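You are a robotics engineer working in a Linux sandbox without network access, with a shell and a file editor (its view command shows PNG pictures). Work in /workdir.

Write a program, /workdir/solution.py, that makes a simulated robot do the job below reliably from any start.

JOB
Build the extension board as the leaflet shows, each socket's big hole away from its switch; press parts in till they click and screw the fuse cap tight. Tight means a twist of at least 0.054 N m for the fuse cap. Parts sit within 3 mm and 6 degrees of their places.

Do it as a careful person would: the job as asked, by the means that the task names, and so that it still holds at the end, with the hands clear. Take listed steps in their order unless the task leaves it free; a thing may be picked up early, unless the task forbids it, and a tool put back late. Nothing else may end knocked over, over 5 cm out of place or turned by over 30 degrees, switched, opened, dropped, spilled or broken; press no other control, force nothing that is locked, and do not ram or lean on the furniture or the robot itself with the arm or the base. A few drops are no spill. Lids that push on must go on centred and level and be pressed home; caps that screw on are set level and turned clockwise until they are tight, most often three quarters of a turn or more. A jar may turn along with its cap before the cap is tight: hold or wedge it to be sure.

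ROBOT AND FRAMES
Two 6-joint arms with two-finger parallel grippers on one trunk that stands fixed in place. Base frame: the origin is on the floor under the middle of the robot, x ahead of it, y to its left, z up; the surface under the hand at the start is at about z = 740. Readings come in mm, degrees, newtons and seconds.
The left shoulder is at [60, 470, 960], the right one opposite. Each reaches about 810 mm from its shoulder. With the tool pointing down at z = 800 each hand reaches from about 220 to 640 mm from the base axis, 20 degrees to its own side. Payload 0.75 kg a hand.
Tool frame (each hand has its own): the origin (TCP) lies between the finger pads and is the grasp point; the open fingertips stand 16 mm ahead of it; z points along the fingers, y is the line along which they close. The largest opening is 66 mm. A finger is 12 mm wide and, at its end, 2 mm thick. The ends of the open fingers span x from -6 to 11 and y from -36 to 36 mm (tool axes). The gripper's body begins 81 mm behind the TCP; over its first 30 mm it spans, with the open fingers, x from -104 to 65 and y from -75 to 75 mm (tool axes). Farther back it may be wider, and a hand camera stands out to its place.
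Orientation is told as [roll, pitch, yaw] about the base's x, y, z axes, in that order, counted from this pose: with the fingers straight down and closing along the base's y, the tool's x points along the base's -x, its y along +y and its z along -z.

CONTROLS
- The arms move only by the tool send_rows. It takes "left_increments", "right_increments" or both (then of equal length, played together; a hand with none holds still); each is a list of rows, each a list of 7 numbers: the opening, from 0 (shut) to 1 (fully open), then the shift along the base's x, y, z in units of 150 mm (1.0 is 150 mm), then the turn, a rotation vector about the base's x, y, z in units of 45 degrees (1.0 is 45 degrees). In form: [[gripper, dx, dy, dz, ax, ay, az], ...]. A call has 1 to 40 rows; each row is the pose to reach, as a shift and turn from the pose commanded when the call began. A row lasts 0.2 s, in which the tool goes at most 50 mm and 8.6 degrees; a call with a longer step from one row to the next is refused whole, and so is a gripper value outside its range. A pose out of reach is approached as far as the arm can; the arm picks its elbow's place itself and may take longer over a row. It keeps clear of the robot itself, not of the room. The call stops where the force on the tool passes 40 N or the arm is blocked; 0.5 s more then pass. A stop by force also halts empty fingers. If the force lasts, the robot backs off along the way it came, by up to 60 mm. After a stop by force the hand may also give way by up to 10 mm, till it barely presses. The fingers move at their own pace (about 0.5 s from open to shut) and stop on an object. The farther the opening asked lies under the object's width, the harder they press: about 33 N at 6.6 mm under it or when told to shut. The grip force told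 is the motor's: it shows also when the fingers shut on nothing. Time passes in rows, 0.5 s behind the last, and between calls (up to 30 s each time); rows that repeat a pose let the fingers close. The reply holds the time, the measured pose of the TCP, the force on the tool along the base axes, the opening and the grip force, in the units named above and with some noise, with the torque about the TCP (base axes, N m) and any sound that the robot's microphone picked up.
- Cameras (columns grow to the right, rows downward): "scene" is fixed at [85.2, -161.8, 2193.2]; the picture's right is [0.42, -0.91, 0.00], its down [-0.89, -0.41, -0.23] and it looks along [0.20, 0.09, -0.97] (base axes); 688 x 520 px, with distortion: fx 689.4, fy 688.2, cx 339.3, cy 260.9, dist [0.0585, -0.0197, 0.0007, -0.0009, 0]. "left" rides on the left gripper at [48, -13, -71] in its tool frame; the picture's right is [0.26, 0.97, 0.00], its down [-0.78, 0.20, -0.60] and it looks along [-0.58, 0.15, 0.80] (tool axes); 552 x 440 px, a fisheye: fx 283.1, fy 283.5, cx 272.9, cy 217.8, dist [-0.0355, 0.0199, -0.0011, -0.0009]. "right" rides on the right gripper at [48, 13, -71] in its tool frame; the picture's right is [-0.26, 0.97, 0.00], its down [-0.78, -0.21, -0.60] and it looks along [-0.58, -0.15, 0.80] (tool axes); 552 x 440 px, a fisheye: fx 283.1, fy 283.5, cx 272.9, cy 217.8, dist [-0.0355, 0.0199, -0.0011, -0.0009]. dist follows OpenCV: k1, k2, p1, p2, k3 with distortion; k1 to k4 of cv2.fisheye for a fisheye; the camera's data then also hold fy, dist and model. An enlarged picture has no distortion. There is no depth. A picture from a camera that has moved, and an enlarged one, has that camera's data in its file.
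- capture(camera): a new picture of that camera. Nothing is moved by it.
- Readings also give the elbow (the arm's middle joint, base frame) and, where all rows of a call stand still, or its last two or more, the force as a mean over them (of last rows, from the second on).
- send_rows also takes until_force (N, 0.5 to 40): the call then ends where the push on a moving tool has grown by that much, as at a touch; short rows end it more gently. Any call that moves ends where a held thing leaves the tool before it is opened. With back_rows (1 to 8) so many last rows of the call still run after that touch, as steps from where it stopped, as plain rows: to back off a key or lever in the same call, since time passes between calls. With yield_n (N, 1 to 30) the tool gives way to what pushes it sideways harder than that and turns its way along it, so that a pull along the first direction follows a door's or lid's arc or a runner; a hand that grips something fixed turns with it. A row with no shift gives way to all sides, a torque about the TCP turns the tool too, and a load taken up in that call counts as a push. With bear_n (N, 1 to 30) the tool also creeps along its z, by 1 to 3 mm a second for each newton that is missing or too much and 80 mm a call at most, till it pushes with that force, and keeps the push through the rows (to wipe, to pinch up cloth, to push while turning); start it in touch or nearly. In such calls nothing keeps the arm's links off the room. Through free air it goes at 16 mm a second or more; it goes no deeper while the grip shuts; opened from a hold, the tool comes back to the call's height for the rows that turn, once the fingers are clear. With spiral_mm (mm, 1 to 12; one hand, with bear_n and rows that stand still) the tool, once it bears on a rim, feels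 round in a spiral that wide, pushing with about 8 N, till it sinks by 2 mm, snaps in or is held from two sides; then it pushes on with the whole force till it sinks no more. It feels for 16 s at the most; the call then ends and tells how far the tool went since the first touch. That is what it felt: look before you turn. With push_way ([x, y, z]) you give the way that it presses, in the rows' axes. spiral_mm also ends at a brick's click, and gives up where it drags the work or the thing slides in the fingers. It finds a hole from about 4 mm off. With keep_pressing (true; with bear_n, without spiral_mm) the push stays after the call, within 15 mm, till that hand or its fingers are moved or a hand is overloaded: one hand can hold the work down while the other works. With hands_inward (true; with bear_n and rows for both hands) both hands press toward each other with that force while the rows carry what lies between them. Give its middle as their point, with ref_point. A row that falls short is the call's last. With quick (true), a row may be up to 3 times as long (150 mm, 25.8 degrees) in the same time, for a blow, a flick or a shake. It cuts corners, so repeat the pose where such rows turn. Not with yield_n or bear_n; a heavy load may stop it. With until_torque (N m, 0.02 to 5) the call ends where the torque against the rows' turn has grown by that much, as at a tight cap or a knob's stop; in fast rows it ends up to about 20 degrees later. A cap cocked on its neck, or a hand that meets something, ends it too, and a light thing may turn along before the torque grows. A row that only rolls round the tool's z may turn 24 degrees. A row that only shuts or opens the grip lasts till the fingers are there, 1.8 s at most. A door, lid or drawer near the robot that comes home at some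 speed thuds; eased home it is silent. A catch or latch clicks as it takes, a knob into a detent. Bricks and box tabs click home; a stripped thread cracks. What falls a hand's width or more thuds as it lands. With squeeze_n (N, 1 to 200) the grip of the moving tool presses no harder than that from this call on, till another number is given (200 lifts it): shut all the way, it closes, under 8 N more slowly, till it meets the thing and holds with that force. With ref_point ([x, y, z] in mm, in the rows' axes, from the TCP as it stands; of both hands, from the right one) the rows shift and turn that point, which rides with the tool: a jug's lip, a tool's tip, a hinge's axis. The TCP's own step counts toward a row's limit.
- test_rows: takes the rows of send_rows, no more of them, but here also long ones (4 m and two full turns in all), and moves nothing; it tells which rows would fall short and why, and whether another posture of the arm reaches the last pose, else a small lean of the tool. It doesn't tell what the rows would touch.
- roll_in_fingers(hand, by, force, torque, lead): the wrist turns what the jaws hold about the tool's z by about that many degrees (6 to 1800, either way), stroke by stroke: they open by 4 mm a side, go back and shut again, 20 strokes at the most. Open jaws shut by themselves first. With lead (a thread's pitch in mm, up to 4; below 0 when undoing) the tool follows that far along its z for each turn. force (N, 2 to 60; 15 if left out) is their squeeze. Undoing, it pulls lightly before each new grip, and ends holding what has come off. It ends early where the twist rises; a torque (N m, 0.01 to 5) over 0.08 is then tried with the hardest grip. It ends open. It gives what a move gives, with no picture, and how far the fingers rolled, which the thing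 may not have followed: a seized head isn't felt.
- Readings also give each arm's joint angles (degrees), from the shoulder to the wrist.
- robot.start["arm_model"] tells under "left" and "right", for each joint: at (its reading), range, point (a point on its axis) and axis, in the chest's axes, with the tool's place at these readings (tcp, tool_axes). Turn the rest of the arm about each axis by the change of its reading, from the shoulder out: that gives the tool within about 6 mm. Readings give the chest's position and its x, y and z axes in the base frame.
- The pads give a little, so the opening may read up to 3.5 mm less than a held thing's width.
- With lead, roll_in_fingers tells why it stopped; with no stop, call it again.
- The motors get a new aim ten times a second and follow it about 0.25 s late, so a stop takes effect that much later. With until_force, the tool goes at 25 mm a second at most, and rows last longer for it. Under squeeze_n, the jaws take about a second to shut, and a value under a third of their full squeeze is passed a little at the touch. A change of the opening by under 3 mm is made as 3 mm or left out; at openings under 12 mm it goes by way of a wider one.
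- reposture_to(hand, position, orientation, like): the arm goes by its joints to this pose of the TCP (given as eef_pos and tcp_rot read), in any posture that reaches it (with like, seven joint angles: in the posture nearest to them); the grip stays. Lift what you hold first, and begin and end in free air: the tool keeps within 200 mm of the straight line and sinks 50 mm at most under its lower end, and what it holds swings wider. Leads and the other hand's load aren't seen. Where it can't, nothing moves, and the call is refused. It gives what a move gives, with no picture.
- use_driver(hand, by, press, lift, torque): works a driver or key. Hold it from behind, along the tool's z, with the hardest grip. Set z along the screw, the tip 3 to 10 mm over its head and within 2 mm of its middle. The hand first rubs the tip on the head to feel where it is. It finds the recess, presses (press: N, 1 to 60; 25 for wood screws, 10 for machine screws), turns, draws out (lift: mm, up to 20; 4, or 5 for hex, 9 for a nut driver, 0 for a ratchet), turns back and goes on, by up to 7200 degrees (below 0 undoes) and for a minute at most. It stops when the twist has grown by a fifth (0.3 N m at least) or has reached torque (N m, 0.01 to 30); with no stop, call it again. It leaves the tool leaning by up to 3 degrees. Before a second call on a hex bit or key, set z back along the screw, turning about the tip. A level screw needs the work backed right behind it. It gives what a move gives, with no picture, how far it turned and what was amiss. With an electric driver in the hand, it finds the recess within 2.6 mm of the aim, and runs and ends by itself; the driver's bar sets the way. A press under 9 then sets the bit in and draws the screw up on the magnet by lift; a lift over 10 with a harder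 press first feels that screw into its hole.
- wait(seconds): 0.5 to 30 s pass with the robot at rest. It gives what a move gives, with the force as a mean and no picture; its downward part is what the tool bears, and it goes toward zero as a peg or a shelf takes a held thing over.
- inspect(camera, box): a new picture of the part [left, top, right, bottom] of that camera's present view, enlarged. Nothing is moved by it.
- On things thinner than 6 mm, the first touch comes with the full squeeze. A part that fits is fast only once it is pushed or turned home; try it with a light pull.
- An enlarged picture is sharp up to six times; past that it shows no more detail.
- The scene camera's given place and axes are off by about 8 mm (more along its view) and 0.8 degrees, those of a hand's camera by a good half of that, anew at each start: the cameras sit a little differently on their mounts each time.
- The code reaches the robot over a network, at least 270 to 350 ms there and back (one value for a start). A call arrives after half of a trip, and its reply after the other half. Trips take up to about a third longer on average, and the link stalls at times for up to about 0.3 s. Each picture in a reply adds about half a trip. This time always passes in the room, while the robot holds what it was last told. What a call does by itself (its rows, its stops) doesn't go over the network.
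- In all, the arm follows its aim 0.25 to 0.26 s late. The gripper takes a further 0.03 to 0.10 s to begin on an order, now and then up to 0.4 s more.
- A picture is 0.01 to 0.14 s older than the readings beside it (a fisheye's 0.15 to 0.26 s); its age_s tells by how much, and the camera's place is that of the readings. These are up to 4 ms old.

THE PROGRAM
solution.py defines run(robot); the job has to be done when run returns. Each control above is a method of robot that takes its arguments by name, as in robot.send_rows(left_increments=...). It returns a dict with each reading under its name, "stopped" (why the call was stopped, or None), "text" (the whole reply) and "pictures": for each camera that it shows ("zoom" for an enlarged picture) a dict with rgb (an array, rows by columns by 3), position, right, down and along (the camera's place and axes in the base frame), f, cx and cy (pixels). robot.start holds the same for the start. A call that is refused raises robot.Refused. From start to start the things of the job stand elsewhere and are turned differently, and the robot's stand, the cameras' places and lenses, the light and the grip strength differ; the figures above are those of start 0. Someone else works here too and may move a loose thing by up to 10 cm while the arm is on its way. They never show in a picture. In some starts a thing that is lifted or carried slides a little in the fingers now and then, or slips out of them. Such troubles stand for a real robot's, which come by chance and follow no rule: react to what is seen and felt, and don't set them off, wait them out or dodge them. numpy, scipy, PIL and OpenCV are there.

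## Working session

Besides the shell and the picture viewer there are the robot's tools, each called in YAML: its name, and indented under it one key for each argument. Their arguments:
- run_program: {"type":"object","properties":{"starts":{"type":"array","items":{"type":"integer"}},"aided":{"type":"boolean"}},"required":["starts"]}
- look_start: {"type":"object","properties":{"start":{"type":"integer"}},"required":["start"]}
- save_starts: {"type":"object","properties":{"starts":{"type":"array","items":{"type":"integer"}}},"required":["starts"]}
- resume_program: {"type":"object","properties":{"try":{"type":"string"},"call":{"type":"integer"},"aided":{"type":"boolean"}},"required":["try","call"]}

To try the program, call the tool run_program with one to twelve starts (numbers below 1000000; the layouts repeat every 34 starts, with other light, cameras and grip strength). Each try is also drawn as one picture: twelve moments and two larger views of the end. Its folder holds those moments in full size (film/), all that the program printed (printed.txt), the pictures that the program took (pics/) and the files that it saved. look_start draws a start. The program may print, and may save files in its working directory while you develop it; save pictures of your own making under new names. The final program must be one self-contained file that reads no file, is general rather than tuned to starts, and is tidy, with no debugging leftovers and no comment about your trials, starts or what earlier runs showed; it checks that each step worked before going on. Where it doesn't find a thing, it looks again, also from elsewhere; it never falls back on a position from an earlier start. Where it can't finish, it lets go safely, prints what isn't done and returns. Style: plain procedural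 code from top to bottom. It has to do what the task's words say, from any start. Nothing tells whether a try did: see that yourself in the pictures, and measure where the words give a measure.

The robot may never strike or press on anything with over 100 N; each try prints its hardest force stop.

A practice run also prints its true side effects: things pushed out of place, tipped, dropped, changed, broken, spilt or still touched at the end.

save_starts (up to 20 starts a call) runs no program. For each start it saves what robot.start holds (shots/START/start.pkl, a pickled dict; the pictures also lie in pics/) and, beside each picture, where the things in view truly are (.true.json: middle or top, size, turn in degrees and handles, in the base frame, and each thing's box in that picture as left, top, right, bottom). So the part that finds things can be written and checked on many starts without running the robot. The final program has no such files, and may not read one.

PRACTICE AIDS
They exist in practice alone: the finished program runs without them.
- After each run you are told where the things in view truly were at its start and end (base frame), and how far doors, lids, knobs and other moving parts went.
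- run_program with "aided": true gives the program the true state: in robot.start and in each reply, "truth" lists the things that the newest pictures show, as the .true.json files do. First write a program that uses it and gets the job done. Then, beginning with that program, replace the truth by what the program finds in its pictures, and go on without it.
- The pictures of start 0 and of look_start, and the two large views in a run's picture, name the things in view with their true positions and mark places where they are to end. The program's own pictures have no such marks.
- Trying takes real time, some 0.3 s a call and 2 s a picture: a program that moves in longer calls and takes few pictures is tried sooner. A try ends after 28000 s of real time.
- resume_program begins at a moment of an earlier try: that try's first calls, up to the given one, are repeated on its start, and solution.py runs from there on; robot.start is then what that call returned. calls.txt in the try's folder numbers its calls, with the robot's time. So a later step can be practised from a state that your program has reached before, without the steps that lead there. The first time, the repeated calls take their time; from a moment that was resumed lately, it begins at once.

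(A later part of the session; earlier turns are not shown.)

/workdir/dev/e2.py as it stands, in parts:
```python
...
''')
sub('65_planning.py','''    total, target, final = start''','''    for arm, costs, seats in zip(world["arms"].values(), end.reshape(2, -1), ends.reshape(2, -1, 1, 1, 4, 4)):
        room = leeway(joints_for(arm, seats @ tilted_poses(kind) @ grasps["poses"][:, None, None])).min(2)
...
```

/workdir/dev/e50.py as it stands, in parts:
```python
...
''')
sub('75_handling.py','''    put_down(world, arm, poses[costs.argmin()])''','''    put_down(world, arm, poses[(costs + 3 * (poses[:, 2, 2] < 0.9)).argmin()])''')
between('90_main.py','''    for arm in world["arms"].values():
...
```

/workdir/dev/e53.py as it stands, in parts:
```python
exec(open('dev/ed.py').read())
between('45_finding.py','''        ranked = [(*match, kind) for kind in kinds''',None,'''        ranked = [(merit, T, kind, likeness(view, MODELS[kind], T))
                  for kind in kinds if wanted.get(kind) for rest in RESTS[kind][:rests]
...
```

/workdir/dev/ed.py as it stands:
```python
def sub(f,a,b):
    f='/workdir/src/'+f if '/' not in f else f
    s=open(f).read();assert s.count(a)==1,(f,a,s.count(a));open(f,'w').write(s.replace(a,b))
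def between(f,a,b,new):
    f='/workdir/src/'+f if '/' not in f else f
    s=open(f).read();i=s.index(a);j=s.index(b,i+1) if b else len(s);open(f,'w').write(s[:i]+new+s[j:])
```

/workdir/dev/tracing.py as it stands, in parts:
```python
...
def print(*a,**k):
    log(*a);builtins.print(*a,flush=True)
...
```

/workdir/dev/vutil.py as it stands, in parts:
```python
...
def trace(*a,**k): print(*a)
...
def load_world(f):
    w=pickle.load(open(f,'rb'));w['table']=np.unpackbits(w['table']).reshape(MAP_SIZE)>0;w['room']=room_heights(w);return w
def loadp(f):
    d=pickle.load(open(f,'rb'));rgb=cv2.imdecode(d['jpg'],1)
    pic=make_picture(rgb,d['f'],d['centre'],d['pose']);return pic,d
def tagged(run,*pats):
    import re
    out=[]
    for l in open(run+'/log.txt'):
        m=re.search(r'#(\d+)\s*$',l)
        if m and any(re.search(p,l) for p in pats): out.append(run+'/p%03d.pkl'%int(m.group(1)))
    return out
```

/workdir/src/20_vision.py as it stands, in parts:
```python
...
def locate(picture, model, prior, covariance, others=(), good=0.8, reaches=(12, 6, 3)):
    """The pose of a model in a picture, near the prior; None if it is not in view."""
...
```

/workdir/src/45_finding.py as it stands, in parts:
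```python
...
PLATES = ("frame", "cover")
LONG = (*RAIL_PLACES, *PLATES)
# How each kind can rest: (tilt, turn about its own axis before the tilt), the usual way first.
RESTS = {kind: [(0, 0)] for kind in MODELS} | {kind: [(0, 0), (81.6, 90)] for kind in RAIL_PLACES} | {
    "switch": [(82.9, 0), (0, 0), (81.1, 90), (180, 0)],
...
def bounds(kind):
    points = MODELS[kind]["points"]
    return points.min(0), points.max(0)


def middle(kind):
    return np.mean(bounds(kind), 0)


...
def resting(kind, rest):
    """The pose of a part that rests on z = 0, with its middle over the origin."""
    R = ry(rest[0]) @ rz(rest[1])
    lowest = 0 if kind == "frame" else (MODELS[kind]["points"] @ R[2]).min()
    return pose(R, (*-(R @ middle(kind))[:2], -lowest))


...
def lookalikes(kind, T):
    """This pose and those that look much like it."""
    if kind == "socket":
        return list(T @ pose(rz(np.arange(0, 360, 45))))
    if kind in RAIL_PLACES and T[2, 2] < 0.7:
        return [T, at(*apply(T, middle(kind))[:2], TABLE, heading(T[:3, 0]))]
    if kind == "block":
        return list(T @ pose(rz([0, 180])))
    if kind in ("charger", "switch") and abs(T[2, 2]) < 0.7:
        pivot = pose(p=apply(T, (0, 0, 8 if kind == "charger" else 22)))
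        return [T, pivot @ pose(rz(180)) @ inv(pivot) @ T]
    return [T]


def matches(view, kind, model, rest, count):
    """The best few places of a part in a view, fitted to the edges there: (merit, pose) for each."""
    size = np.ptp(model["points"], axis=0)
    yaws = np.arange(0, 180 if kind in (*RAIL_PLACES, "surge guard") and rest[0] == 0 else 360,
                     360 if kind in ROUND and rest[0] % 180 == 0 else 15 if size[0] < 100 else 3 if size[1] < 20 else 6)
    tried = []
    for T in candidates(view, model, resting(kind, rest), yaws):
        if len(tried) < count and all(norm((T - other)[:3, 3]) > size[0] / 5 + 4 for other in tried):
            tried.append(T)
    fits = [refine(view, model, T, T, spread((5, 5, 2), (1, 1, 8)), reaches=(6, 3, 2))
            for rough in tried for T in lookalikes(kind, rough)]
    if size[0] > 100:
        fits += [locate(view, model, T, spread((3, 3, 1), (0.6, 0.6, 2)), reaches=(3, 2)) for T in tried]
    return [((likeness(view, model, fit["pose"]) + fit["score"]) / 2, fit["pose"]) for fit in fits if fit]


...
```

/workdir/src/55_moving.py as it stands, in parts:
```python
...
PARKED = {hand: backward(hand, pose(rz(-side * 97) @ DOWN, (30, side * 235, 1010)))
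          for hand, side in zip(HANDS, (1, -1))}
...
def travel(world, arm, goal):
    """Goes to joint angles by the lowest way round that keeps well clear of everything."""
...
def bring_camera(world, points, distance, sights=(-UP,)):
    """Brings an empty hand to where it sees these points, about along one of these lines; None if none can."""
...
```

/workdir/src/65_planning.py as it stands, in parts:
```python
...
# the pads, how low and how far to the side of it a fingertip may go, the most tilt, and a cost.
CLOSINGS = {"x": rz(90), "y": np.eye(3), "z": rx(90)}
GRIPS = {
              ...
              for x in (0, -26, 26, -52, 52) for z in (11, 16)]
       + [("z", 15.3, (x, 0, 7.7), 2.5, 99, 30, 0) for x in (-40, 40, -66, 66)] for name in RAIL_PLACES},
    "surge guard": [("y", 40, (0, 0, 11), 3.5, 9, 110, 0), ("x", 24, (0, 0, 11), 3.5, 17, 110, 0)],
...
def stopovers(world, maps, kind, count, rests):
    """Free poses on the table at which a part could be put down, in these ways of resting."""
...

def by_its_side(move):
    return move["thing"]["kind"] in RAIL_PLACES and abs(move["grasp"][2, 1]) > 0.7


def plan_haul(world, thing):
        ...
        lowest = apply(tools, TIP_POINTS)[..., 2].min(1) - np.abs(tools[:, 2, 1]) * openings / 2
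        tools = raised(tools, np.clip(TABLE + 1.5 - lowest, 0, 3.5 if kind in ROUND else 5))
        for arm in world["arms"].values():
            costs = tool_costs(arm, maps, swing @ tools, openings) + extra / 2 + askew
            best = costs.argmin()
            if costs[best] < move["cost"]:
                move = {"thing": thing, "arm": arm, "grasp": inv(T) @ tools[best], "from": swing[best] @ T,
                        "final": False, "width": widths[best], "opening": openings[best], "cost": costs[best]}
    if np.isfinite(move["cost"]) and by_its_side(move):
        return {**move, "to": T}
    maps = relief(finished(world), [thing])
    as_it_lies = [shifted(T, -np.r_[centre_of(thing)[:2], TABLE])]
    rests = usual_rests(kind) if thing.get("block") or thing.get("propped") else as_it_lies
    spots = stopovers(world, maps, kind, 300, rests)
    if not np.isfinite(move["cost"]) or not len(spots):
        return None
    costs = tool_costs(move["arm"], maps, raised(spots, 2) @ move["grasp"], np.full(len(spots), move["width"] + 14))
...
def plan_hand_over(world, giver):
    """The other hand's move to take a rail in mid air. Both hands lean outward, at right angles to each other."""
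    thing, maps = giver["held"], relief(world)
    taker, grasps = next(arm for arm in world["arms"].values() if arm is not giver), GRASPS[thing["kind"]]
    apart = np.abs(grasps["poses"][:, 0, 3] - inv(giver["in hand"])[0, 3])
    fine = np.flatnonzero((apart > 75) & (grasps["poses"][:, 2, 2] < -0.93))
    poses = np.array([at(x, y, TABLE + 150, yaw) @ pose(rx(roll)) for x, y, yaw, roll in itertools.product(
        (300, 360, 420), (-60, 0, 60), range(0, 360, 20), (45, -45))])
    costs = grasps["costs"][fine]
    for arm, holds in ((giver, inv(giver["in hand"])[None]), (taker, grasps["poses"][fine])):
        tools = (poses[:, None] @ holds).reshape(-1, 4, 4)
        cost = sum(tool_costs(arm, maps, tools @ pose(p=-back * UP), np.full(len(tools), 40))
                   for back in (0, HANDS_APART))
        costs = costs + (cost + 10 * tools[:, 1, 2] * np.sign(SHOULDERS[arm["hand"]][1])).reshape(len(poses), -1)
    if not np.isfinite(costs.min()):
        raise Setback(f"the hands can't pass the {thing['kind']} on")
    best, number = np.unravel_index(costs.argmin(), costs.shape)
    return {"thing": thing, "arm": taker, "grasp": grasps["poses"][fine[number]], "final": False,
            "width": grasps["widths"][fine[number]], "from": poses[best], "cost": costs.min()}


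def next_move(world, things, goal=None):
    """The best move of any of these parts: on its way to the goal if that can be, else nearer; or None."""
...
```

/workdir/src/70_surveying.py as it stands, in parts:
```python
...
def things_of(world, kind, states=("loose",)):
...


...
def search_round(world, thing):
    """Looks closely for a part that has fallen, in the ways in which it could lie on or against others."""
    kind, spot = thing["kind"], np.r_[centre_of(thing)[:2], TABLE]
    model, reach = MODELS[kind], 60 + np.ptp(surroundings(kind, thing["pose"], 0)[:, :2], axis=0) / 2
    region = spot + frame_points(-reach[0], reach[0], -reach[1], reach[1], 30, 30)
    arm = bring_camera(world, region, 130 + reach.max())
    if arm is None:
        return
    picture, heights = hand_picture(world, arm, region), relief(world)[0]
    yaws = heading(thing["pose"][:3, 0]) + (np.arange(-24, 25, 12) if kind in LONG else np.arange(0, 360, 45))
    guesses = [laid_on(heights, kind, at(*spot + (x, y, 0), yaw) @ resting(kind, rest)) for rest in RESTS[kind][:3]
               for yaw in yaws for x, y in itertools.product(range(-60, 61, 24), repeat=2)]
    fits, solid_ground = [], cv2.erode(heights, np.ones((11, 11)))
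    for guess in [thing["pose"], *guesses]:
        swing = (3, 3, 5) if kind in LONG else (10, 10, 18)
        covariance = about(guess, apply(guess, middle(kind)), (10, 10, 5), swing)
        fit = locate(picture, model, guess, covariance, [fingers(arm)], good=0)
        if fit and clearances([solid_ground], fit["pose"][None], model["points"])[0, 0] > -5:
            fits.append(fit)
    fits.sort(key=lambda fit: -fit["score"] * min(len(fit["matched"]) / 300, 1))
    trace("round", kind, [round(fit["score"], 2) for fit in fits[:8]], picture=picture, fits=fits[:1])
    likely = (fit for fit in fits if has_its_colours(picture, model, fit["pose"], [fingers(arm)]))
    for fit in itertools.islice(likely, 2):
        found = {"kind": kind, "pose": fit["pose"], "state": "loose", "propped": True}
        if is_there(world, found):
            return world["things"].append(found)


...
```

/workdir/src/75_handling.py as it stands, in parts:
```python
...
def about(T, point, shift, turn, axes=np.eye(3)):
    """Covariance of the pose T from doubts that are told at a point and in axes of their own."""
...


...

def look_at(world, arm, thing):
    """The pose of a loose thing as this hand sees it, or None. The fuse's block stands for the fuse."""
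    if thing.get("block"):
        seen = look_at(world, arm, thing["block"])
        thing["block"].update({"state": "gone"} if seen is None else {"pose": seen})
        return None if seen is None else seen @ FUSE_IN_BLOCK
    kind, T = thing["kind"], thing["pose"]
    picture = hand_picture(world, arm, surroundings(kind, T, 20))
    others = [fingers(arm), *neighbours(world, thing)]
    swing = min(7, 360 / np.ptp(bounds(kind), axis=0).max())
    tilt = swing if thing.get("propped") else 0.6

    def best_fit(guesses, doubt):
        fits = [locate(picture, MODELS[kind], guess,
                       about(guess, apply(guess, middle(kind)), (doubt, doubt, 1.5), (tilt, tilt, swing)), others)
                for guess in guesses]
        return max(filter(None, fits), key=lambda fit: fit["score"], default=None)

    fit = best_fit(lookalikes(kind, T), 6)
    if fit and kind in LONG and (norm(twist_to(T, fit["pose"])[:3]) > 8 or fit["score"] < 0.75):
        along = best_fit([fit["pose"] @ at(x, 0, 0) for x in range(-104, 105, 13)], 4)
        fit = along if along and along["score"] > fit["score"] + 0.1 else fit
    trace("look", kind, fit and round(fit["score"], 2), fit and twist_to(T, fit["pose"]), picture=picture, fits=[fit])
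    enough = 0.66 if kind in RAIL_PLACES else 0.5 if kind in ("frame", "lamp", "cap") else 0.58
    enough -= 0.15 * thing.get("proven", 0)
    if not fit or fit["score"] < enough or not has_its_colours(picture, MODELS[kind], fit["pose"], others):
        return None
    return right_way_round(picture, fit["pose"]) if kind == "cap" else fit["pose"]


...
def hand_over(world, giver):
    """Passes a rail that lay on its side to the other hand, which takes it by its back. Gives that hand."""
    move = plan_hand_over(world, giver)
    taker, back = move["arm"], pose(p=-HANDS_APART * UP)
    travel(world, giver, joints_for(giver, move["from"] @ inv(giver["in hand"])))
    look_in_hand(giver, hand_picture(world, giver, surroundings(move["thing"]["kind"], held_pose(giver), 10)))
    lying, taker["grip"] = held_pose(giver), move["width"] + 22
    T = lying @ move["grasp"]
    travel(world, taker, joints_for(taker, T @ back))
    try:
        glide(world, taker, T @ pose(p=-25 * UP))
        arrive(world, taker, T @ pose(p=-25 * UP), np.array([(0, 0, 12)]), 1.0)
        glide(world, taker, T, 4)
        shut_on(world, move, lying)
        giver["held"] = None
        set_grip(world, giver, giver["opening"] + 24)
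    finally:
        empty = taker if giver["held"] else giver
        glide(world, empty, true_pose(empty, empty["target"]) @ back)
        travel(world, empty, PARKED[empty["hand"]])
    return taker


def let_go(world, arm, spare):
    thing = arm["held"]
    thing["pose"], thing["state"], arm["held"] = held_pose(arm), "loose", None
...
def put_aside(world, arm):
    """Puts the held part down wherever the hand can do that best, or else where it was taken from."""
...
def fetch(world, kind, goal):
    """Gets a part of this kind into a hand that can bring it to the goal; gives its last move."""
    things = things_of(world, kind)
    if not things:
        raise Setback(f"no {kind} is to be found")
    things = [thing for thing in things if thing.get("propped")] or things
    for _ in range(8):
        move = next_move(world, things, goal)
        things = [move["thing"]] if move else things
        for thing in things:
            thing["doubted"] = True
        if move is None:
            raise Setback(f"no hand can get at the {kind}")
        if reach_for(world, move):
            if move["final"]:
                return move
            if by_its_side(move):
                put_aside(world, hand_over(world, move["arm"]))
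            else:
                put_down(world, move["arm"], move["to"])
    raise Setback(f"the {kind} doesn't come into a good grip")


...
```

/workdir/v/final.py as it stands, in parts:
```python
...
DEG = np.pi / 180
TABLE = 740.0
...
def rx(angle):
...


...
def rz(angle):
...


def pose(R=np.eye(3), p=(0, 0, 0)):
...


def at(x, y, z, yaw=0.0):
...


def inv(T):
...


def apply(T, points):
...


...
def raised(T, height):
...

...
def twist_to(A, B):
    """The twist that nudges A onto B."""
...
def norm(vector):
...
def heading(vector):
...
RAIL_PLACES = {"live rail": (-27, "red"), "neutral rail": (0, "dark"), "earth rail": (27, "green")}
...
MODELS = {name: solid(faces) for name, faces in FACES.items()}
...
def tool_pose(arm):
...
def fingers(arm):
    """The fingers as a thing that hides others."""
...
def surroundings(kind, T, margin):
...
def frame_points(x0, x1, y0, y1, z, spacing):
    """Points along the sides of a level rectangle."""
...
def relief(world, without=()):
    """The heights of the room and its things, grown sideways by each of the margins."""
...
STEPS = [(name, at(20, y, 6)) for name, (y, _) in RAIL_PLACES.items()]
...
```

```bash
cd /workdir && cat src/80_inserting.py
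```

```text
# ---------------------------------------------------------------- putting parts in
# A part is tilted so that one corner of its foot dips into the hole, with room to spare. The corner is
# then moved against the hole's walls, and the part is righted as it goes down along them. The frame and
# the cover are guided over too short a way for that, so they are lined up closely and lowered level.

STEPS = [(name, at(20, y, 6)) for name, (y, _) in RAIL_PLACES.items()]
STEPS += [("surge guard", at(-108, 0, 6)), ("frame", at(0, 0, 29)), ("charger", at(-106, 24, 24))]
STEPS += [("socket", at(x, 24, 24)) for x in COLUMNS] + [("switch", at(x, -30, 24)) for x in COLUMNS]
STEPS += [("holder", at(-113, -30, 24)), ("lamp", at(-86, -30, 24)), ("cover", at(0, 0, 40))]
STEPS += [("fuse", at(-113, -30, 40)), ("cap", at(-113, -30, 52))]
# Each kind's foot: its size and its tilts along x and y; the room that its corner is given; and how far
# under the rim it lies when dipped, when fully worked in and when seated. The cap goes over its neck, so
# its foot is that neck and its room lies outward.
FEET = {kind: dict(zip(("size", "tilts", "spare", "dip", "depth", "guide"), map(np.array, values)))
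        for kinds, *values in (
            (RAIL_PLACES, (200, 12), (2.3, 23), (4.5, 2.8), 4.3, 8, 7),
            (["surge guard"], (24, 40), (17, 10), 2.8, 3.8, 6, 5.5),
            (["frame"], (260, 104), (0, 0), 0, 0, 4.5, 5),
            (["charger"], (18, 40), (24, 11), 2.8, 4.7, 13, 16),
            (["socket"], (36, 40), (12, 11), 2.8, 4.7, 13, 16),
            (["switch"], (18, 25), (24, 18), 2.8, 4.5, 13, 16),
            (["holder"], (14, 14), (24, 24), 2.0, 3.6, 13, 16),
            (["lamp"], (10, 10), (24, 24), 1.8, 3.0, 13, 16),
            (["cover"], (240, 93), (0, 0), 0, 0, 3.5, 12),
            (["fuse"], (6, 6), (24, 24), 1.2, 2.2, 13, 20),
            (["cap"], (13, 13), (10, 10), -1.2, 1.6, 4, 8))
        for kind in kinds}


def look_at_board(world, arm, picture, place, doubt, but=None):
    T = world["board"]["pose"]
    others = [fingers(arm)] + ([(MODELS[arm["held"]["kind"]], held_pose(arm))] if arm["held"] else [])
    others += [(MODELS[but["kind"]], but["pose"])] if but else []
    covariance = about(T, apply(T, place[:3, 3]), (doubt, doubt, 1.0), (0.3, 0.3, doubt / 3))
    fit = locate(picture, board_model(world, but), T, covariance, others)
    trace("board", fit and round(fit["score"], 2), fit and twist_to(T @ place, fit["pose"] @ place), picture=picture, fits=[fit])
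    if not fit or fit["score"] < 0.3:
        raise Setback("the board isn't where it was")
    move_board(world, fit["pose"])


def line_up(world, arm, place, doubt):
    """Finds both the held part and the board in a picture."""
    kind = arm["held"]["kind"]
    low, high = bounds(kind)
    rim = frame_points(low[0] - 45, high[0] + 45, low[1] - 45, high[1] + 45, FEET[kind]["guide"], 30)
    picture = hand_picture(world, arm, np.vstack([surroundings(kind, held_pose(arm), 6),
                                                  apply(world["board"]["pose"] @ place, rim)]))
    look_in_hand(arm, picture, [(board_model(world), world["board"]["pose"])])
    look_at_board(world, arm, picture, place, doubt)


def hover_over(world, arm, place):
    """Lines the held part up from above its place. A long part hides too much, so it is held aside for that."""
    kind, board = arm["held"]["kind"], world["board"]["pose"]
    above = raised(board @ place @ inv(arm["in hand"]), HOVER + release_height(kind))
    if kind in LONG:
        shifts = np.array(list(itertools.product(range(-120, 121, 40), range(-120, 121, 40), (10, 40, 70))))
        tools, rim = shifted(above, shifts), frame_points(-134, 134, -56, 56, 34, 10)
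        fine = (leeway(joints_for(arm, tools)) > 3) & (clearances(relief(world)[2:], tools, hand_points(arm))[0] > 20)
        merits = np.sqrt(share_in_sight(arm, tools, apply(board, rim[np.abs(rim[:, 0]) > 90])))
        merits += 2 * fine - np.linalg.norm(shifts, axis=1) / 800
        trace("aside", shifts[merits.argmax()], merits.max())
        travel(world, arm, joints_for(arm, tools[merits.argmax()] if fine.any() else above))
        line_up(world, arm, place, 4)
    travel(world, arm, joints_for(arm, above))
    if kind not in LONG:
        line_up(world, arm, place, 4)


def corners_of(kind):
    """The ways in which the foot of a part can lead: toward its corners, or all round."""
    if kind in ROUND:
        return list(rz(np.arange(0, 360, 45))[:, :2, 0])
    return list(np.array([(1, 1), (-1, 1), (-1, -1), (1, -1)]))


def dipped(kind, corner, sideways, depth, tilt):
    """The pose, from its seat, of a tilted part whose corner lies so far beyond its place and under the rim."""
    foot = FEET[kind]
    angles, point = foot["tilts"] * corner * tilt, np.r_[corner * foot["size"] / 2, 0]
    shift = np.r_[corner * sideways, foot["guide"] - depth]
    return pose(rot((-angles[1], angles[0], 0)), point + shift) @ pose(p=-point)


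def tilted_poses(kind):
    """For each corner, the poses from its seat in which a part leans most on its way in."""
    return np.array([[dipped(kind, corner, 0, 4, tilt) for tilt in ((1, 1), (kind not in LONG, 1))]
                     for corner in corners_of(kind)])


def best_corner(world, arm, place, tried):
    """The corner with which the hand has most room, and that rather pushes the board back than away."""
    kind, seat = arm["held"]["kind"], world["board"]["pose"] @ place
    maps, corners = relief(world), corners_of(kind)
    tools = seat @ tilted_poses(kind) @ inv(arm["in hand"])
    room, tools = leeway(joints_for(arm, tools)).min(1), tools[:, 0]
    q, final = joints_for(arm, tools), joints_for(arm, seat @ inv(arm["in hand"]))
    tips = clearances(maps[:1], tools, opened(TIP_POINTS, arm["opening"]))[0]
    points = np.vstack([opened(ROOT_POINTS, arm["opening"]), BODY_POINTS])
    body = clearances(maps[1:2], tools, points)[0]
    drift = seat[:2, :2].T @ (world["board"]["pose"] - world["home"])[:2, 3]
    eye = apply(tools, arm["camera"][None, :3, 3])[:, 0] - tools[:, :3, 3]
    costs = (np.abs(q - final).max(1) / 15 + np.maximum(8 - room, 0) * 3 + np.maximum(1 - tips, 0)
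             + np.maximum(6 - body, 0) * 3 + 50 * near_stand(arm, q, points)
             + np.array(corners) @ (drift * FEET[kind]["spare"]) / 25
             + np.maximum(0.65 - eye[:, 2] / np.linalg.norm(eye, axis=1), 0) * 12
             + [2 * sum(np.array_equal(corner, other) for other in tried) for corner in corners])
    trace("corners", costs, room.round(), tips.round(), body.round())
    if room[costs.argmin()] < 0:
        raise Setback(f"the arm can't tilt the {kind} into its place")
    return corners[costs.argmin()]


def height_left(world, arm, place):
    """How far the highest corner of the held part's foot stands above its seat."""
    foot = level(rectangle(*FEET[arm["held"]["kind"]]["size"]), 0)
    return apply(inv(world["board"]["pose"] @ place) @ held_pose(arm), foot)[:, 2].max()


def lower_in(world, arm, place):
    """Takes the held plate level down into its place, from where it has come to rest just above it."""
    foot = FEET[arm["held"]["kind"]]

    def tool(depth):
        return raised(world["board"]["pose"] @ place, foot["guide"] - depth) @ inv(arm["in hand"])

    glide(world, arm, tool(-9), 15)
    line_up(world, arm, place, 2)
    arrive(world, arm, tool(-3.5), apply(arm["in hand"], [(-100, 0, 0), (100, 0, 0)]), 0.7)
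    trace("above", off(world, arm, place))
    sink(world, arm, tool(foot["depth"]), arm["in hand"][:3, 3])
    trace("lowered", off(world, arm, place))


def work_in(world, arm, place, corner):
    """Takes the held part from above its hole down into it, with this corner leading."""
    kind = arm["held"]["kind"]
    size, _, spare, dip, depth, guide = FEET[kind].values()
    long, over_fuse = kind in LONG, 13 * (kind == "cap")
    entry = -0.45 if kind in ROUND else -1

    def tool(sideways, depth, tilt):
        seat = world["board"]["pose"] @ place
        return seat @ dipped(kind, corner, sideways * spare, depth, tilt) @ inv(arm["in hand"])

    glide(world, arm, tool(entry, -8 - over_fuse, 1), 15)
    if not long:
        line_up(world, arm, place, 2)
    point = apply(arm["in hand"], np.r_[corner * size / 2, 0])
    arrive(world, arm, tool(entry, -3 - over_fuse, 1), np.array([point, arm["in hand"][:3, 3]]), 1.0)
    trace("above", corner, cstate(world, arm, place, corner))
    sink(world, arm, tool(entry, dip, 1), point)
    trace("dipped", cstate(world, arm, place, corner), arm["force"])
    # A stage: sideways in x and y (in spares), depth, tilt along x and y, push along x and y, and its rows.
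    # The board gives way to the push, so the part keeps on moving to stay in touch with the walls.
    righted = min(depth, 2 * dip + 1)
    stages = [(entry, entry, dip, 1, 1, 0, 0, 0)]
    if long:
        stages += [(0.6, -1, dip + 0.5, 1, 1, 1, 0, 4), (0.9, -1, dip + 0.5, 0, 1, 1, 0, 4)]
    stages += [(1.0 if long else 0.7, 0.7, dip + 1, not long, 1, 1, 1, 4),
               (1.1 if long else 0.9, 1.0, (dip + 1 + righted) / 2, (not long) / 2, 0.5, 1, 1, 4),
               (1.2, 1.2, righted, 0, 0, 1, 1, 4), (0, 0, depth, 0, 0, 0, 0, 3)]
    for a, b in zip(stages, stages[1:]):
        rows = np.linspace(a, b, b[-1] + 1)[1:]
        tools = np.array([tool(row[:2], row[2], row[3:5]) for row in rows])
        path = joints_for(arm, tools)
        pushes = (rows[:, 5:7] * corner * np.copysign(0.4, spare)) @ (world["board"]["pose"] @ place)[:3, :2].T
        strains = [strain(arm, q, apply(true_pose(arm, q), point), push) for q, push in zip(path, pushes)]
        follow(world, arm, path, strains)
        trace("stage", cstate(world, arm, place, corner), arm["force"])
        if apply(tool_pose(arm), point)[2] - apply(tools[-1], point)[2] > 4.5:
            break
    relax(world, arm)


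def has_entered(world, arm, place):
    """True if the held part is seen over its seat, with all of its foot under the rim."""
    line_up(world, arm, place, 3)
    foot = FEET[arm["held"]["kind"]]
    trace("in?", round(height_left(world, arm, place), 1), off(world, arm, place))
    return (foot["guide"] - height_left(world, arm, place) > min(0.4 * min(foot["depth"], foot["guide"]), 3)
            and norm((held_pose(arm) - world["board"]["pose"] @ place)[:2, 3]) < 3.5)


def press(world, arm, point, forces):
    """Pushes down at a point, harder each time, till something clicks."""
    push, before, clicks = strain(arm, arm["target"], point, -UP), 0, arm["clicks"]
    for force in forces:
        ramp = np.r_[np.linspace(before, force, 5)[1:], force]
        reply, before = follow(world, arm, [arm["target"]] * 5, np.outer(ramp, push), pressing=True), force
        trace("press", force, twist_to(true_pose(arm, arm["target"]), tool_pose(arm)), arm["force"])
        if arm["clicks"] > clicks or reply["stopped"]:
            break
    follow(world, arm, [arm["target"]] * 2, pressing=True)


def press_with_fingertips(world, thing, offset):
    """Presses on a part, this far along it from its middle, with the shut fingers of the better placed hand."""
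    kind, arms = thing["kind"], list(world["arms"].values())
    spot = apply(thing["place"], (offset, -7 if kind in PLATES else 0, bounds(kind)[1][2]))
    maps, point = relief(world), apply(world["board"]["pose"], spot)
    tools = pose(ATTITUDES, point - ATTITUDES @ FINGERTIP)
    costs = np.array([tool_costs(arm, maps, raised(tools, 6), np.zeros(len(tools)), True) for arm in arms])
    if not np.isfinite(costs.min()):
        raise Setback(f"no hand can press on the {kind}")
    arm, T = arms[costs.min(1).argmin()], tools[costs.min(0).argmin()]
    park(world, but=arm)
    arm["grip"], clicks = 0, arm["clicks"]
    travel(world, arm, joints_for(arm, raised(T, 40)))
    picture = hand_picture(world, arm, box_corners(point - 70, point + (70, 70, 0)))
    look_at_board(world, arm, picture, pose(p=spot), 4, thing)
    T = shifted(T, apply(world["board"]["pose"], spot) - point)
    arrive(world, arm, raised(T, 4 + thing["height"]), FINGERTIP[None], 1.2)
    glide(world, arm, T, 3)
    press(world, arm, apply(T, FINGERTIP), (8,) if kind == "fuse" else (12, 20, 27, 34, 41, 48))
    thing["clicked"] = arm["clicks"] > clicks
    arm["grip"] = 0
    rise(world, arm)
    return arm


def look_at_seat(world, arm, thing):
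    """Notes how high a part that was let go stands above its seat. Outside its hole it is loose again."""
    kind, place, guide = thing["kind"], thing["place"], FEET[thing["kind"]]["guide"]
    if kind in LONG:
        sights = [world["board"]["pose"][:3, :3] @ rx(slant) @ -UP for slant in (40, -40)]
        arm = bring_camera(world, surroundings(kind, thing["pose"], 0), 230, sights) or arm
    picture = hand_picture(world, arm, surroundings(kind, thing["pose"], 35))
    look_at_board(world, arm, picture, place, 4, thing)
    others = [fingers(arm), (board_model(world, thing), world["board"]["pose"])]
    swing = min(12, 600 / np.ptp(bounds(kind), axis=0).max())
    inside, outside = (locate(picture, MODELS[kind], raised(thing["pose"], height), covariance, others, good=0.9)
                       for height, covariance in ((1, spread((0.3, 0.3, guide / 3), (1, 1, swing / 12))),
                                                  (guide, spread((5, 5, 2), swing))))
    scores = [fit["score"] if fit else 0 for fit in (inside, outside)]
    trace("seat", kind, np.array(scores), [twist_to(np.eye(4), inv(thing["pose"]) @ fit["pose"]) for fit in (inside, outside) if fit], picture=picture, fits=[inside])
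    if max(scores) < 0.45:
        thing.update(state="gone", pose=raised(thing["pose"], guide), propped=True)
        raise Setback(f"the {kind} isn't at its place")
    T = outside["pose"] if scores[1] > scores[0] + 0.1 else inside["pose"]
    thing["height"] = apply(inv(thing["pose"]) @ T, level(rectangle(*FEET[kind]["size"]), 0))[:, 2].max()
    if thing["height"] > (4 if kind in RAIL_PLACES else guide - 1):
        thing.update(state="loose", pose=T, propped=True)
        raise Setback(f"the {kind} lies outside its place")


def is_home(world, arm, thing):
    """The rails and the fuse only rest in their seats; all other parts click."""
    if thing["clicked"]:
        return True
    look_at_seat(world, arm, thing)
    return thing["kind"] in (*RAIL_PLACES, "fuse") and thing["height"] < (4 if thing["kind"] == "fuse" else 2)


def release_height(kind):
    """How far above its seat a part is let go, where the fingers can't follow it all the way."""
    return float(FEET[kind]["guide"] - FEET[kind]["depth"] + 1.5) if kind in ("cover", "fuse", "cap") else 0.0


def insert(world, arm, place):
    """Brings the held part into its place, presses it as far as the grip allows, and lets it go."""
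    thing, tried, clicks = arm["held"], [], arm["clicks"]
    kind = thing["kind"]
    park(world, but=arm)
    for attempt in range(5):
        hover_over(world, arm, place)
        slide = twist_to(inv(arm["grasp"]), arm["in hand"])
        if kind not in ("fuse", *RAIL_PLACES) and (norm(slide[3:]) > 10 or slide[2] > 3 or norm(slide[:3]) > 6):
            raise Setback(f"the {kind} has slid in the fingers")
        if not attempt: checkpoint(world, "above%d" % world["step"])
        if kind in PLATES:
            lower_in(world, arm, place)
        else:
            tried.append(best_corner(world, arm, place, tried))
            work_in(world, arm, place, tried[-1])
        if has_entered(world, arm, place):
            break
        rise(world, arm, 8 + FEET[kind]["guide"] + 13 * (kind == "cap"))
    else:
        raise Setback(f"the {kind} doesn't go in")
    trace("TRIES", kind, attempt + 1)
    if kind == "cap":
        turn_cap(world, arm, clear_turn(world, arm, arm["target"])[1])
    elif not release_height(kind) and arm["clicks"] == clicks:
        glide(world, arm, raised(true_pose(arm, arm["target"]), -max(height_left(world, arm, place) - 1, 0)), 3)
        if arm["clicks"] == clicks:
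            press(world, arm, apply(world["board"]["pose"] @ place, middle(kind)),
                  (12,) if kind in RAIL_PLACES else (12, 20, 27))
    let_go(world, arm, 9 if kind == "cap" else 2.5)
    thing.update(state="seated", place=place, pose=world["board"]["pose"] @ place, height=0.0,
                 clicked=arm["clicks"] > clicks)
    rise(world, arm)
    return thing
```

```bash
cd /workdir && cat dev/vutil.py; cat dev/t_hand.py; cat dev/ed.py
```

```text
import json,sys,pickle,time
from PIL import Image
import os,glob
for f in sorted(glob.glob('/workdir/src/[0-9]*.py')):
    exec(compile(open(f).read(),f,'exec'))
np.set_printoptions(precision=2,suppress=True,linewidth=200)
def mkpic(p):
    rgb=p['rgb']
    return {'rgb':rgb,'f':p['f'],'centre':np.array([p['cx'],p['cy']])-0.5,'smooth':cv2.GaussianBlur(rgb.astype(np.float32),(0,0),1.0),
      'pose':pose(Rotation.from_matrix(np.array([p['right'],p['down'],p['along']]).T).as_matrix(),p['position'])}
def loadpic(f):
    p=json.load(open(f[:-4]+'.json'));p['rgb']=np.array(Image.open(f).convert('RGB'));return mkpic(p)
def overlay(pic,fits,gamma=.7):
    im=(255*(pic['rgb']/255.)**gamma).astype(np.uint8)
    for r in fits:
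        if r is None: continue
        px=project(pic,apply(r['pose'],r['edges']['points']))[0]
        for (u,v),m in zip(px,r['matched']):
            cv2.circle(im,(int(round(u)),int(round(v))),1,(0,255,0) if m>.5 else (255,0,255),-1)
    return im
def wire(pic,things,gamma=.7,im=None,col=(255,255,0)):
    if im is None: im=(255*(pic['rgb']/255.)**gamma).astype(np.uint8)
    h,w=im.shape[:2]
    n,f,c,o,s=draw(pic,things,(0,0,w,h));s=s[f]
    e=np.zeros((h,w),bool);e[:,:-1]|=s[:,1:]!=s[:,:-1];e[:-1]|=s[1:]!=s[:-1]
    im[e]=col;return im
def rectify(pic,T,z,ra,rb,s,grid=10,gamma=.7):
    A,B=np.meshgrid(np.arange(ra[0],ra[1],1/s),np.arange(rb[1],rb[0],-1/s))
    uv=project(pic,apply(T,np.stack([A,B,np.full(A.shape,z)],-1)))[0].astype(np.float32)
    im=cv2.remap(pic['rgb'],uv[...,0],uv[...,1],cv2.INTER_CUBIC)
    im=(255*(im/255.)**gamma).astype(np.uint8)
    if grid:
        ov=im.copy()
        for x in range(int(np.ceil(ra[0]/grid))*grid,ra[1],grid):
            cv2.line(ov,(int((x-ra[0])*s),0),(int((x-ra[0])*s),9999),(0,255,255),1);cv2.putText(im,str(x),(int((x-ra[0])*s),10),0,.3,(255,255,0))
        for y in range(int(np.ceil(rb[0]/grid))*grid,rb[1],grid):
            cv2.line(ov,(0,int((rb[1]-y)*s)),(9999,int((rb[1]-y)*s)),(0,255,255),1);cv2.putText(im,str(y),(0,int((rb[1]-y)*s)),0,.3,(255,255,0))
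        im=cv2.addWeighted(im,.75,ov,.25,0)
    return im
def grid(ims,cols,out,scale=1):
    h=max(i.shape[0] for i in ims);w=max(i.shape[1] for i in ims);rows=(len(ims)+cols-1)//cols
    M=np.zeros((h*rows,w*cols,3),np.uint8)
    for j,i in enumerate(ims): M[j//cols*h:j//cols*h+i.shape[0],j%cols*w:j%cols*w+i.shape[1]]=i
    if scale!=1: M=cv2.resize(M,None,fx=scale,fy=scale,interpolation=cv2.INTER_AREA)
    Image.fromarray(M).save(out)
TUNE={}
def trace(*a,**k): print(*a)
def fake_world(n):
    st=pickle.load(open(f'/workdir/shots/{n%34}/start.pkl','rb'))
    w={'arms':{h:new_arm(st,h) for h in HANDS},'moves':0};take_readings(w,st);return w
def load_world(f):
    w=pickle.load(open(f,'rb'));w['table']=np.unpackbits(w['table']).reshape(MAP_SIZE)>0;w['room']=room_heights(w);return w
def loadp(f):
    d=pickle.load(open(f,'rb'));rgb=cv2.imdecode(d['jpg'],1)
    pic=make_picture(rgb,d['f'],d['centre'],d['pose']);return pic,d
def tagged(run,*pats):
    import re
    out=[]
    for l in open(run+'/log.txt'):
        m=re.search(r'#(\d+)\s*$',l)
        if m and any(re.search(p,l) for p in pats): out.append(run+'/p%03d.pkl'%int(m.group(1)))
    return out
exec(open('/workdir/dev/vutil.py').read())
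w=load_world('runs/065_start48/ck_cal.pkl')
pic,d=loadp('runs/065_start48/p042.pkl');w['things']=d['things'];w['board']=things_of(w,'shell')[0]
th=things_of(w,'live rail')[0];th['pose']=d['fits'][0]
print(th['pose'].round(2))
goal=w['board']['pose']@STEPS[0][1]
P=[th['pose']]+list(stopovers(w,relief(w,[th]),'live rail',5,[resting('live rail',(81.6,90))]))
for T in P:
    th['pose']=T;th['state']='loose';t=time.time()
    m=next_move(w,[th],goal)
    if m is None: print(None);continue
    arm=m['arm'];arm.update({'held':th,'in hand':inv(m['grasp'])});th['state']='held'
    h=plan_hand_over(w,arm)
    print(arm['hand'],round(m['cost'],1),by_its_side(m),m['grasp'][:3,3].round(1),'|',round(h['cost'],1),h['from'][:3,3],h['grasp'][:3,3].round(),(h['from']@m['grasp'])[:3,2],(h['from']@h['grasp'])[:3,2],round(time.time()-t))
    arm['held']=None
def sub(f,a,b):
    f='/workdir/src/'+f if '/' not in f else f
    s=open(f).read();assert s.count(a)==1,(f,a,s.count(a));open(f,'w').write(s.replace(a,b))
def between(f,a,b,new):
    f='/workdir/src/'+f if '/' not in f else f
    s=open(f).read();i=s.index(a);j=s.index(b,i+1) if b else len(s);open(f,'w').write(s[:i]+new+s[j:])
```

```bash
cd /workdir && cat > dev/t_roll.py <<'EOF'
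exec(open('/workdir/dev/vutil.py').read())
run=sys.argv[1]
for f in tagged(run,'look live rail'):
    pic,d=loadp(f)
    if d['fits'][0] is None: continue
    T=d['fits'][0];kind='live rail'
    arm=min(d['arms'].values(),key=lambda a:norm(tool_pose(a)[:3,3]-pic['pose'][:3,3]))
    board=next(t for t in d['things'] if t['kind']=='shell')
    others=[fingers(arm),(MODELS['shell'],board['pose'])]
    c=pose(p=middle(kind));out=[]
    roll=np.arctan2(T[2,1],T[2,2])/DEG
    for r in (0,82,-82,180):
        G=T@c@pose(rx(r-roll))@inv(c)
        fit=locate(pic,MODELS[kind],G,about(G,apply(G,middle(kind)),(6,5,5),(8,2,2),G[:3,:3]),others,good=.9)
        F=fit['pose']
        out.append('%4d: %.2f r%4d z%3d'%(r,fit['score'],np.arctan2(F[2,1],F[2,2])/DEG,apply(F,middle(kind))[2]))
    print(f[-8:],' | '.join(out))
EOF
python3 dev/t_roll.py runs/066_start48
```

```text
p002.pkl    0: 0.20 r  -6 z746 |   82: 0.45 r  93 z743 |  -82: 0.42 r -85 z752 |  180: 0.48 r-179 z739
p004.pkl    0: 0.44 r -21 z786 |   82: 0.79 r  95 z783 |  -82: 0.85 r -92 z787 |  180: 0.57 r 179 z788
p005.pkl    0: 0.28 r -11 z784 |   82: 0.90 r  89 z789 |  -82: 0.71 r -89 z785 |  180: 0.91 r 178 z807
p006.pkl    0: 0.28 r -12 z773 |   82: 0.77 r  84 z778 |  -82: 0.89 r -92 z776 |  180: 0.64 r 177 z792
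p007.pkl    0: 0.31 r -13 z773 |   82: 0.76 r  85 z778 |  -82: 0.83 r -90 z775 |  180: 0.80 r 175 z797
p009.pkl    0: 0.31 r  -7 z787 |   82: 0.51 r  78 z772 |  -82: 0.64 r -86 z777 |  180: 0.52 r-176 z790
p010.pkl    0: 0.27 r -10 z775 |   82: 0.66 r  95 z766 |  -82: 0.67 r -84 z769 |  180: 0.42 r 178 z789
p011.pkl    0: 0.23 r -12 z764 |   82: 0.50 r  91 z760 |  -82: 0.58 r -85 z765 |  180: 0.71 r 154 z755
p012.pkl    0: 0.35 r  24 z764 |   82: 0.72 r  98 z759 |  -82: 0.74 r -89 z760 |  180: 0.74 r 155 z761
p013.pkl    0: 0.25 r  13 z752 |   82: 0.58 r  89 z760 |  -82: 0.79 r -84 z761 |  180: 0.86 r 155 z754
p014.pkl    0: 0.36 r  26 z763 |   82: 0.71 r  91 z761 |  -82: 0.76 r -87 z754 |  180: 0.76 r 153 z758
p015.pkl    0: 0.22 r  10 z759 |   82: 0.57 r  95 z761 |  -82: 0.57 r -83 z762 |  180: 0.78 r 155 z754
p016.pkl    0: 0.38 r  26 z765 |   82: 0.68 r  95 z759 |  -82: 0.74 r -90 z756 |  180: 0.81 r 154 z755
p017.pkl    0: 0.22 r  12 z765 |   82: 0.49 r  89 z760 |  -82: 0.80 r -85 z760 |  180: 0.79 r-174 z783
p018.pkl    0: 0.34 r  28 z756 |   82: 0.51 r  66 z754 |  -82: 0.72 r -91 z751 |  180: 0.85 r 168 z751
p019.pkl    0: 0.30 r  -8 z756 |   82: 0.53 r  92 z757 |  -82: 0.66 r -83 z757 |  180: 0.79 r 160 z754
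p020.pkl    0: 0.36 r  11 z761 |   82: 0.67 r  93 z764 |  -82: 0.69 r-119 z758 |  180: 0.90 r-179 z756
p022.pkl    0: 0.36 r  13 z760 |   82: 0.63 r  93 z748 |  -82: 0.62 r-112 z751 |  180: 0.91 r-175 z755
p023.pkl    0: 0.38 r  12 z763 |   82: 0.62 r  94 z760 |  -82: 0.63 r-114 z752 |  180: 0.91 r-178 z757
p024.pkl    0: 0.41 r  11 z762 |   82: 0.68 r  95 z756 |  -82: 0.73 r-117 z754 |  180: 0.91 r-177 z754
p026.pkl    0: 0.34 r  10 z763 |   82: 0.57 r  86 z763 |  -82: 0.69 r-114 z751 |  180: 0.88 r 178 z755
p027.pkl    0: 0.37 r  -4 z765 |   82: 0.62 r  92 z763 |  -82: 0.65 r-117 z756 |  180: 0.89 r 178 z755
```

```bash
cd /workdir && cp -r src src_bak_066 && python3 - <<'EOF'
exec(open('dev/ed.py').read())
sub('45_finding.py','{kind: [(0, 0), (81.6, 90)] for kind in RAIL_PLACES} | {','{kind: [(0, 0), (81.6, 90), (180, 0)] for kind in RAIL_PLACES} | {')
sub('45_finding.py','''    if kind in RAIL_PLACES and T[2, 2] < 0.7:
        return [T, at(*apply(T, middle(kind))[:2], TABLE, heading(T[:3, 0]))]
''','')
sub('45_finding.py','''if kind in (*RAIL_PLACES, "surge guard") and rest[0] == 0 else 360''','''if kind in (*RAIL_PLACES, "surge guard") and rest[0] % 180 == 0 else 360''')
between('75_handling.py','''    swing = min(7, 360''','''    trace("look", kind''','''    size, propped = np.ptp(bounds(kind), axis=0), thing.get("propped")
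    swings = np.minimum(7, 360 / np.maximum(np.roll(size, 1), np.roll(size, 2)))

    def best_fit(guesses, doubt):
        doubts = ((doubt, doubt, 4), swings) if propped and kind in LONG else (
            (doubt, doubt, 1.5), swings if propped else (0.6, 0.6, swings.min()))
        fits = [locate(picture, MODELS[kind], guess, about(guess, apply(guess, middle(kind)), *doubts,
                                                           rz(heading(guess[:3, 0]))), others) for guess in guesses]
        return max(filter(None, fits), key=lambda fit: fit["score"], default=None)

    for guesses in ways_up(kind, T, propped):
        fit = best_fit(guesses, 6)
        if fit and kind in LONG and (norm(twist_to(T, fit["pose"])[:3]) > 8 or fit["score"] < 0.75):
            along = best_fit([fit["pose"] @ at(x, 0, 0) for x in range(-104, 105, 13)], 4)
            fit = along if along and along["score"] > fit["score"] + 0.1 else fit
        if fit and fit["score"] > 0.52:
            break
''')
sub('75_handling.py','''def look_at(world, arm, thing):''','''def ways_up(kind, T, propped):
    """Groups of guesses at how a part lies, to be tried in turn: a rail may also have rolled over."""
    if kind not in RAIL_PLACES:
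        return [lookalikes(kind, T)]
    centre, rolls = pose(p=middle(kind)), np.array([0, 81.6, -81.6, 180]) - heading(T[2, [2, 1]])
    guesses = T @ centre @ pose(rx(rolls)) @ inv(centre)
    if not propped:
        heights = apply(np.array([T, *guesses]), MODELS[kind]["points"])[..., 2].min(1)
        guesses = raised(guesses, heights[0] - heights[1:])
    return guesses[:1], guesses[1:]


def look_at(world, arm, thing):''')
sub('75_handling.py','''    """Passes a rail that lay on its side to the other hand, which takes it by its back. Gives that hand."""''','''    """Passes a rail that has rolled over to the other hand, which takes it a quarter turn nearer to its back."""''')
sub('75_handling.py','''        travel(world, empty, PARKED[empty["hand"]])
    return taker
''','''        travel(world, empty, PARKED[empty["hand"]])
    if rolled_over(move):
        hand_over(world, taker)
    else:
        put_aside(world, taker)
''')
sub('75_handling.py','''            if by_its_side(move):
                put_aside(world, hand_over(world, move["arm"]))''','''            if rolled_over(move):
                hand_over(world, move["arm"])''')
sub('65_planning.py','''def by_its_side(move):
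    return move["thing"]["kind"] in RAIL_PLACES and abs(move["grasp"][2, 1]) > 0.7''','''def rolled_over(move):
    """True if the move takes a rail other than by its back."""
    return move["thing"]["kind"] in RAIL_PLACES and move["grasp"][2, 2] > -0.55''')
sub('65_planning.py','and by_its_side(move):','and rolled_over(move):')
sub('65_planning.py','CLOSINGS = {"x": rz(90), "y": np.eye(3), "z": rx(90)}','CLOSINGS = {"x": rz(90), "y": np.eye(3), "z": rx(90), "-z": rx(-90), "-y": rx(180)}')
sub('65_planning.py','''       + [("z", 15.3, (x, 0, 7.7), 2.5, 99, 30, 0) for x in (-40, 40, -66, 66)] for name in RAIL_PLACES},''',
'''       + [(line, width, (x, 0, z), low, 99, 30, abs(x) / 100) for x in (-40, 40, -66, 66)
          for line, width, z, low in (("z", 15.3, 7.7, 2.5), ("-y", 12, 2, 7))] for name in RAIL_PLACES},''')
sub('65_planning.py',', "-z": rx(-90), "-y"',', "-y"')
sub('65_planning.py','''    apart = np.abs(grasps["poses"][:, 0, 3] - inv(giver["in hand"])[0, 3])
    fine = np.flatnonzero((apart > 75) & (grasps["poses"][:, 2, 2] < -0.93))
''','''    held, ways = inv(giver["in hand"]), grasps["poses"][:, :3, 2]
    fine = np.flatnonzero((np.abs(grasps["poses"][:, 0, 3] - held[0, 3]) > 75) & (np.abs(ways[:, 0]) < 0.37)
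                          & (np.abs(held[2, 2] - ways[:, 2] - 1) < 0.5))
''')
sub('65_planning.py','range(0, 360, 20), (45, -45))])','range(0, 360, 20), range(45, 360, 90))])')
sub('65_planning.py','((giver, inv(giver["in hand"])[None]),','((giver, held[None]),')
sub('70_surveying.py','''    model, reach = MODELS[kind], 60 + np.ptp(surroundings(kind, thing["pose"], 0)[:, :2], axis=0) / 2
    region = spot + frame_points(-reach[0], reach[0], -reach[1], reach[1], 30, 30)
    arm = bring_camera(world, region, 130 + reach.max())
''','''    model, reach = MODELS[kind], 60 + np.ptp(surroundings(kind, thing["pose"], 0)[:, :2], axis=0).max() / 2
    region = spot + frame_points(-reach, reach, -reach, reach, 30, 30)
    arm = bring_camera(world, region, 130 + reach)
''')
sub('70_surveying.py','''    yaws = heading(thing["pose"][:3, 0]) + (np.arange(-24, 25, 12) if kind in LONG else np.arange(0, 360, 45))
''','''    yaws = range(-24, 25, 12) if kind in PLATES else range(0, 180, 15) if kind in LONG else range(0, 360, 45)
    yaws = heading(thing["pose"][:3, 0]) + yaws
''')
EOF
sed -n '/^def look_at(/,/^def look_in_hand/p' src/75_handling.py; awk 'length>120 && !/trace\(/ {print FILENAME": "FNR}' src/*.py
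cat > dev/t_hand.py <<'EOF'
exec(open('/workdir/dev/vutil.py').read())
w=load_world('runs/065_start48/ck_cal.pkl')
pic,d=loadp('runs/065_start48/p042.pkl');w['things']=d['things'];w['board']=things_of(w,'shell')[0]
th=things_of(w,'live rail')[0];th['pose']=d['fits'][0]
goal=w['board']['pose']@STEPS[0][1]
P=[th['pose']]+list(stopovers(w,relief(w,[th]),'live rail',4,[resting('live rail',(81.6,90))]))+list(stopovers(w,relief(w,[th]),'live rail',4,[resting('live rail',(180,0))]))
for T in P:
    th['pose']=T;th['state']='loose';t=time.time()
    m=next_move(w,[th],goal)
    if m is None: print(None);continue
    while rolled_over(m):
        arm=m['arm'];arm.update({'held':th,'in hand':inv(m['grasp'])});th['state']='held'
        h=plan_hand_over(w,arm)
        print(arm['hand'],round(m['cost'],1),m['width'],m['grasp'][:3,3].round(1),'|',round(h['cost'],1),h['from'][:3,3],h['grasp'][:3,3].round(),(h['from']@m['grasp'])[:3,2],(h['from']@h['grasp'])[:3,2],round(time.time()-t))
        arm['held']=None;m=h
    print()
EOF
python3 dev/t_hand.py
```

```text
def look_at(world, arm, thing):
    """The pose of a loose thing as this hand sees it, or None. The fuse's block stands for the fuse."""
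    if thing.get("block"):
        seen = look_at(world, arm, thing["block"])
        thing["block"].update({"state": "gone"} if seen is None else {"pose": seen})
        return None if seen is None else seen @ FUSE_IN_BLOCK
    kind, T = thing["kind"], thing["pose"]
    picture = hand_picture(world, arm, surroundings(kind, T, 20))
    others = [fingers(arm), *neighbours(world, thing)]
    size, propped = np.ptp(bounds(kind), axis=0), thing.get("propped")
    swings = np.minimum(7, 360 / np.maximum(np.roll(size, 1), np.roll(size, 2)))

    def best_fit(guesses, doubt):
        doubts = ((doubt, doubt, 4), swings) if propped and kind in LONG else (
            (doubt, doubt, 1.5), swings if propped else (0.6, 0.6, swings.min()))
        fits = [locate(picture, MODELS[kind], guess, about(guess, apply(guess, middle(kind)), *doubts,
                                                           rz(heading(guess[:3, 0]))), others) for guess in guesses]
        return max(filter(None, fits), key=lambda fit: fit["score"], default=None)

    for guesses in ways_up(kind, T, propped):
        fit = best_fit(guesses, 6)
        if fit and kind in LONG and (norm(twist_to(T, fit["pose"])[:3]) > 8 or fit["score"] < 0.75):
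            along = best_fit([fit["pose"] @ at(x, 0, 0) for x in range(-104, 105, 13)], 4)
            fit = along if along and along["score"] > fit["score"] + 0.1 else fit
        if fit and fit["score"] > 0.52:
            break
    trace("look", kind, fit and round(fit["score"], 2), fit and twist_to(T, fit["pose"]), picture=picture, fits=[fit])
    enough = 0.66 if kind in RAIL_PLACES else 0.5 if kind in ("frame", "lamp", "cap") else 0.58
    enough -= 0.15 * thing.get("proven", 0)
    if not fit or fit["score"] < enough or not has_its_colours(picture, MODELS[kind], fit["pose"], others):
        return None
    return right_way_round(picture, fit["pose"]) if kind == "cap" else fit["pose"]


def look_in_hand(arm, picture, others=()):
left 0.8 15.3 [39.6 14.6  7.7] | -5.3 [420. -60. 890.] [-52.   0.  23.] [ 0.07 -0.71 -0.7 ] [ 0.01  0.73 -0.68] 14

left 1.3 15.3 [38.  13.5  7.7] | -3.4 [420. -60. 890.] [-50.   0.  22.] [-0.   -0.71 -0.71] [ 0.    0.71 -0.71] 13

left 1.3 15.3 [38.  13.5  7.7] | -3.4 [420. -60. 890.] [-50.   0.  22.] [-0.   -0.71 -0.71] [ 0.    0.71 -0.71] 10

left 2.9 15.3 [-70.3  13.3   9.9] | -4.5 [300. -60. 890.] [26.  0. 23.] [ 0.43 -0.43 -0.79] [-0.07  0.71 -0.7 ] 11

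left 0.9 15.3 [39.6 14.6  7.7] | -5.3 [420. -60. 890.] [-52.   0.  23.] [ 0.07 -0.71 -0.7 ] [ 0.01  0.73 -0.68] 10

left 3.0 12.0 [38.  -2.4 -6.8] | -7.1 [360. -60. 890.] [-42. -14.   8.] [-0.   -0.57 -0.82] [ 0.    0.71 -0.71] 11
right -7.1 15.3 [-42.  -13.5   7.7] | -4.9 [420.  60. 890.] [54.  0. 22.] [ 0.    0.71 -0.71] [ 0.   -0.71 -0.71] 12

left 1.3 12.0 [-42.   -0.   -8.8] | -6.5 [420. -60. 890.] [ 40. -15.   8.] [-0.18 -0.75 -0.64] [ 0.01  0.73 -0.68] 12
right -6.5 15.3 [ 40.4 -15.    7.7] | -5.3 [420.  60. 890.] [-52.   0.  23.] [-0.01  0.73 -0.68] [ 0.01 -0.73 -0.68] 12

right 0.9 12.0 [68.  0. -7.] | -7.1 [420.  60. 890.] [-38. -14.   8.] [ 0.    0.71 -0.71] [ 0.   -0.71 -0.71] 12
left -7.1 15.3 [-38.  -13.5   7.7] | -3.4 [420. -60. 890.] [50.  0. 22.] [-0.   -0.71 -0.71] [ 0.    0.71 -0.71] 12

left 0.8 12.0 [-38.   0.  -7.] | -4.4 [420. -60. 890.] [ 40. -15.   8.] [ 0.24 -0.66 -0.71] [ 0.01  0.73 -0.68] 10
right -4.4 15.3 [ 40.4 -15.    7.7] | -5.3 [420.  60. 890.] [-52.   0.  23.] [-0.01  0.73 -0.68] [ 0.01 -0.73 -0.68] 11
```

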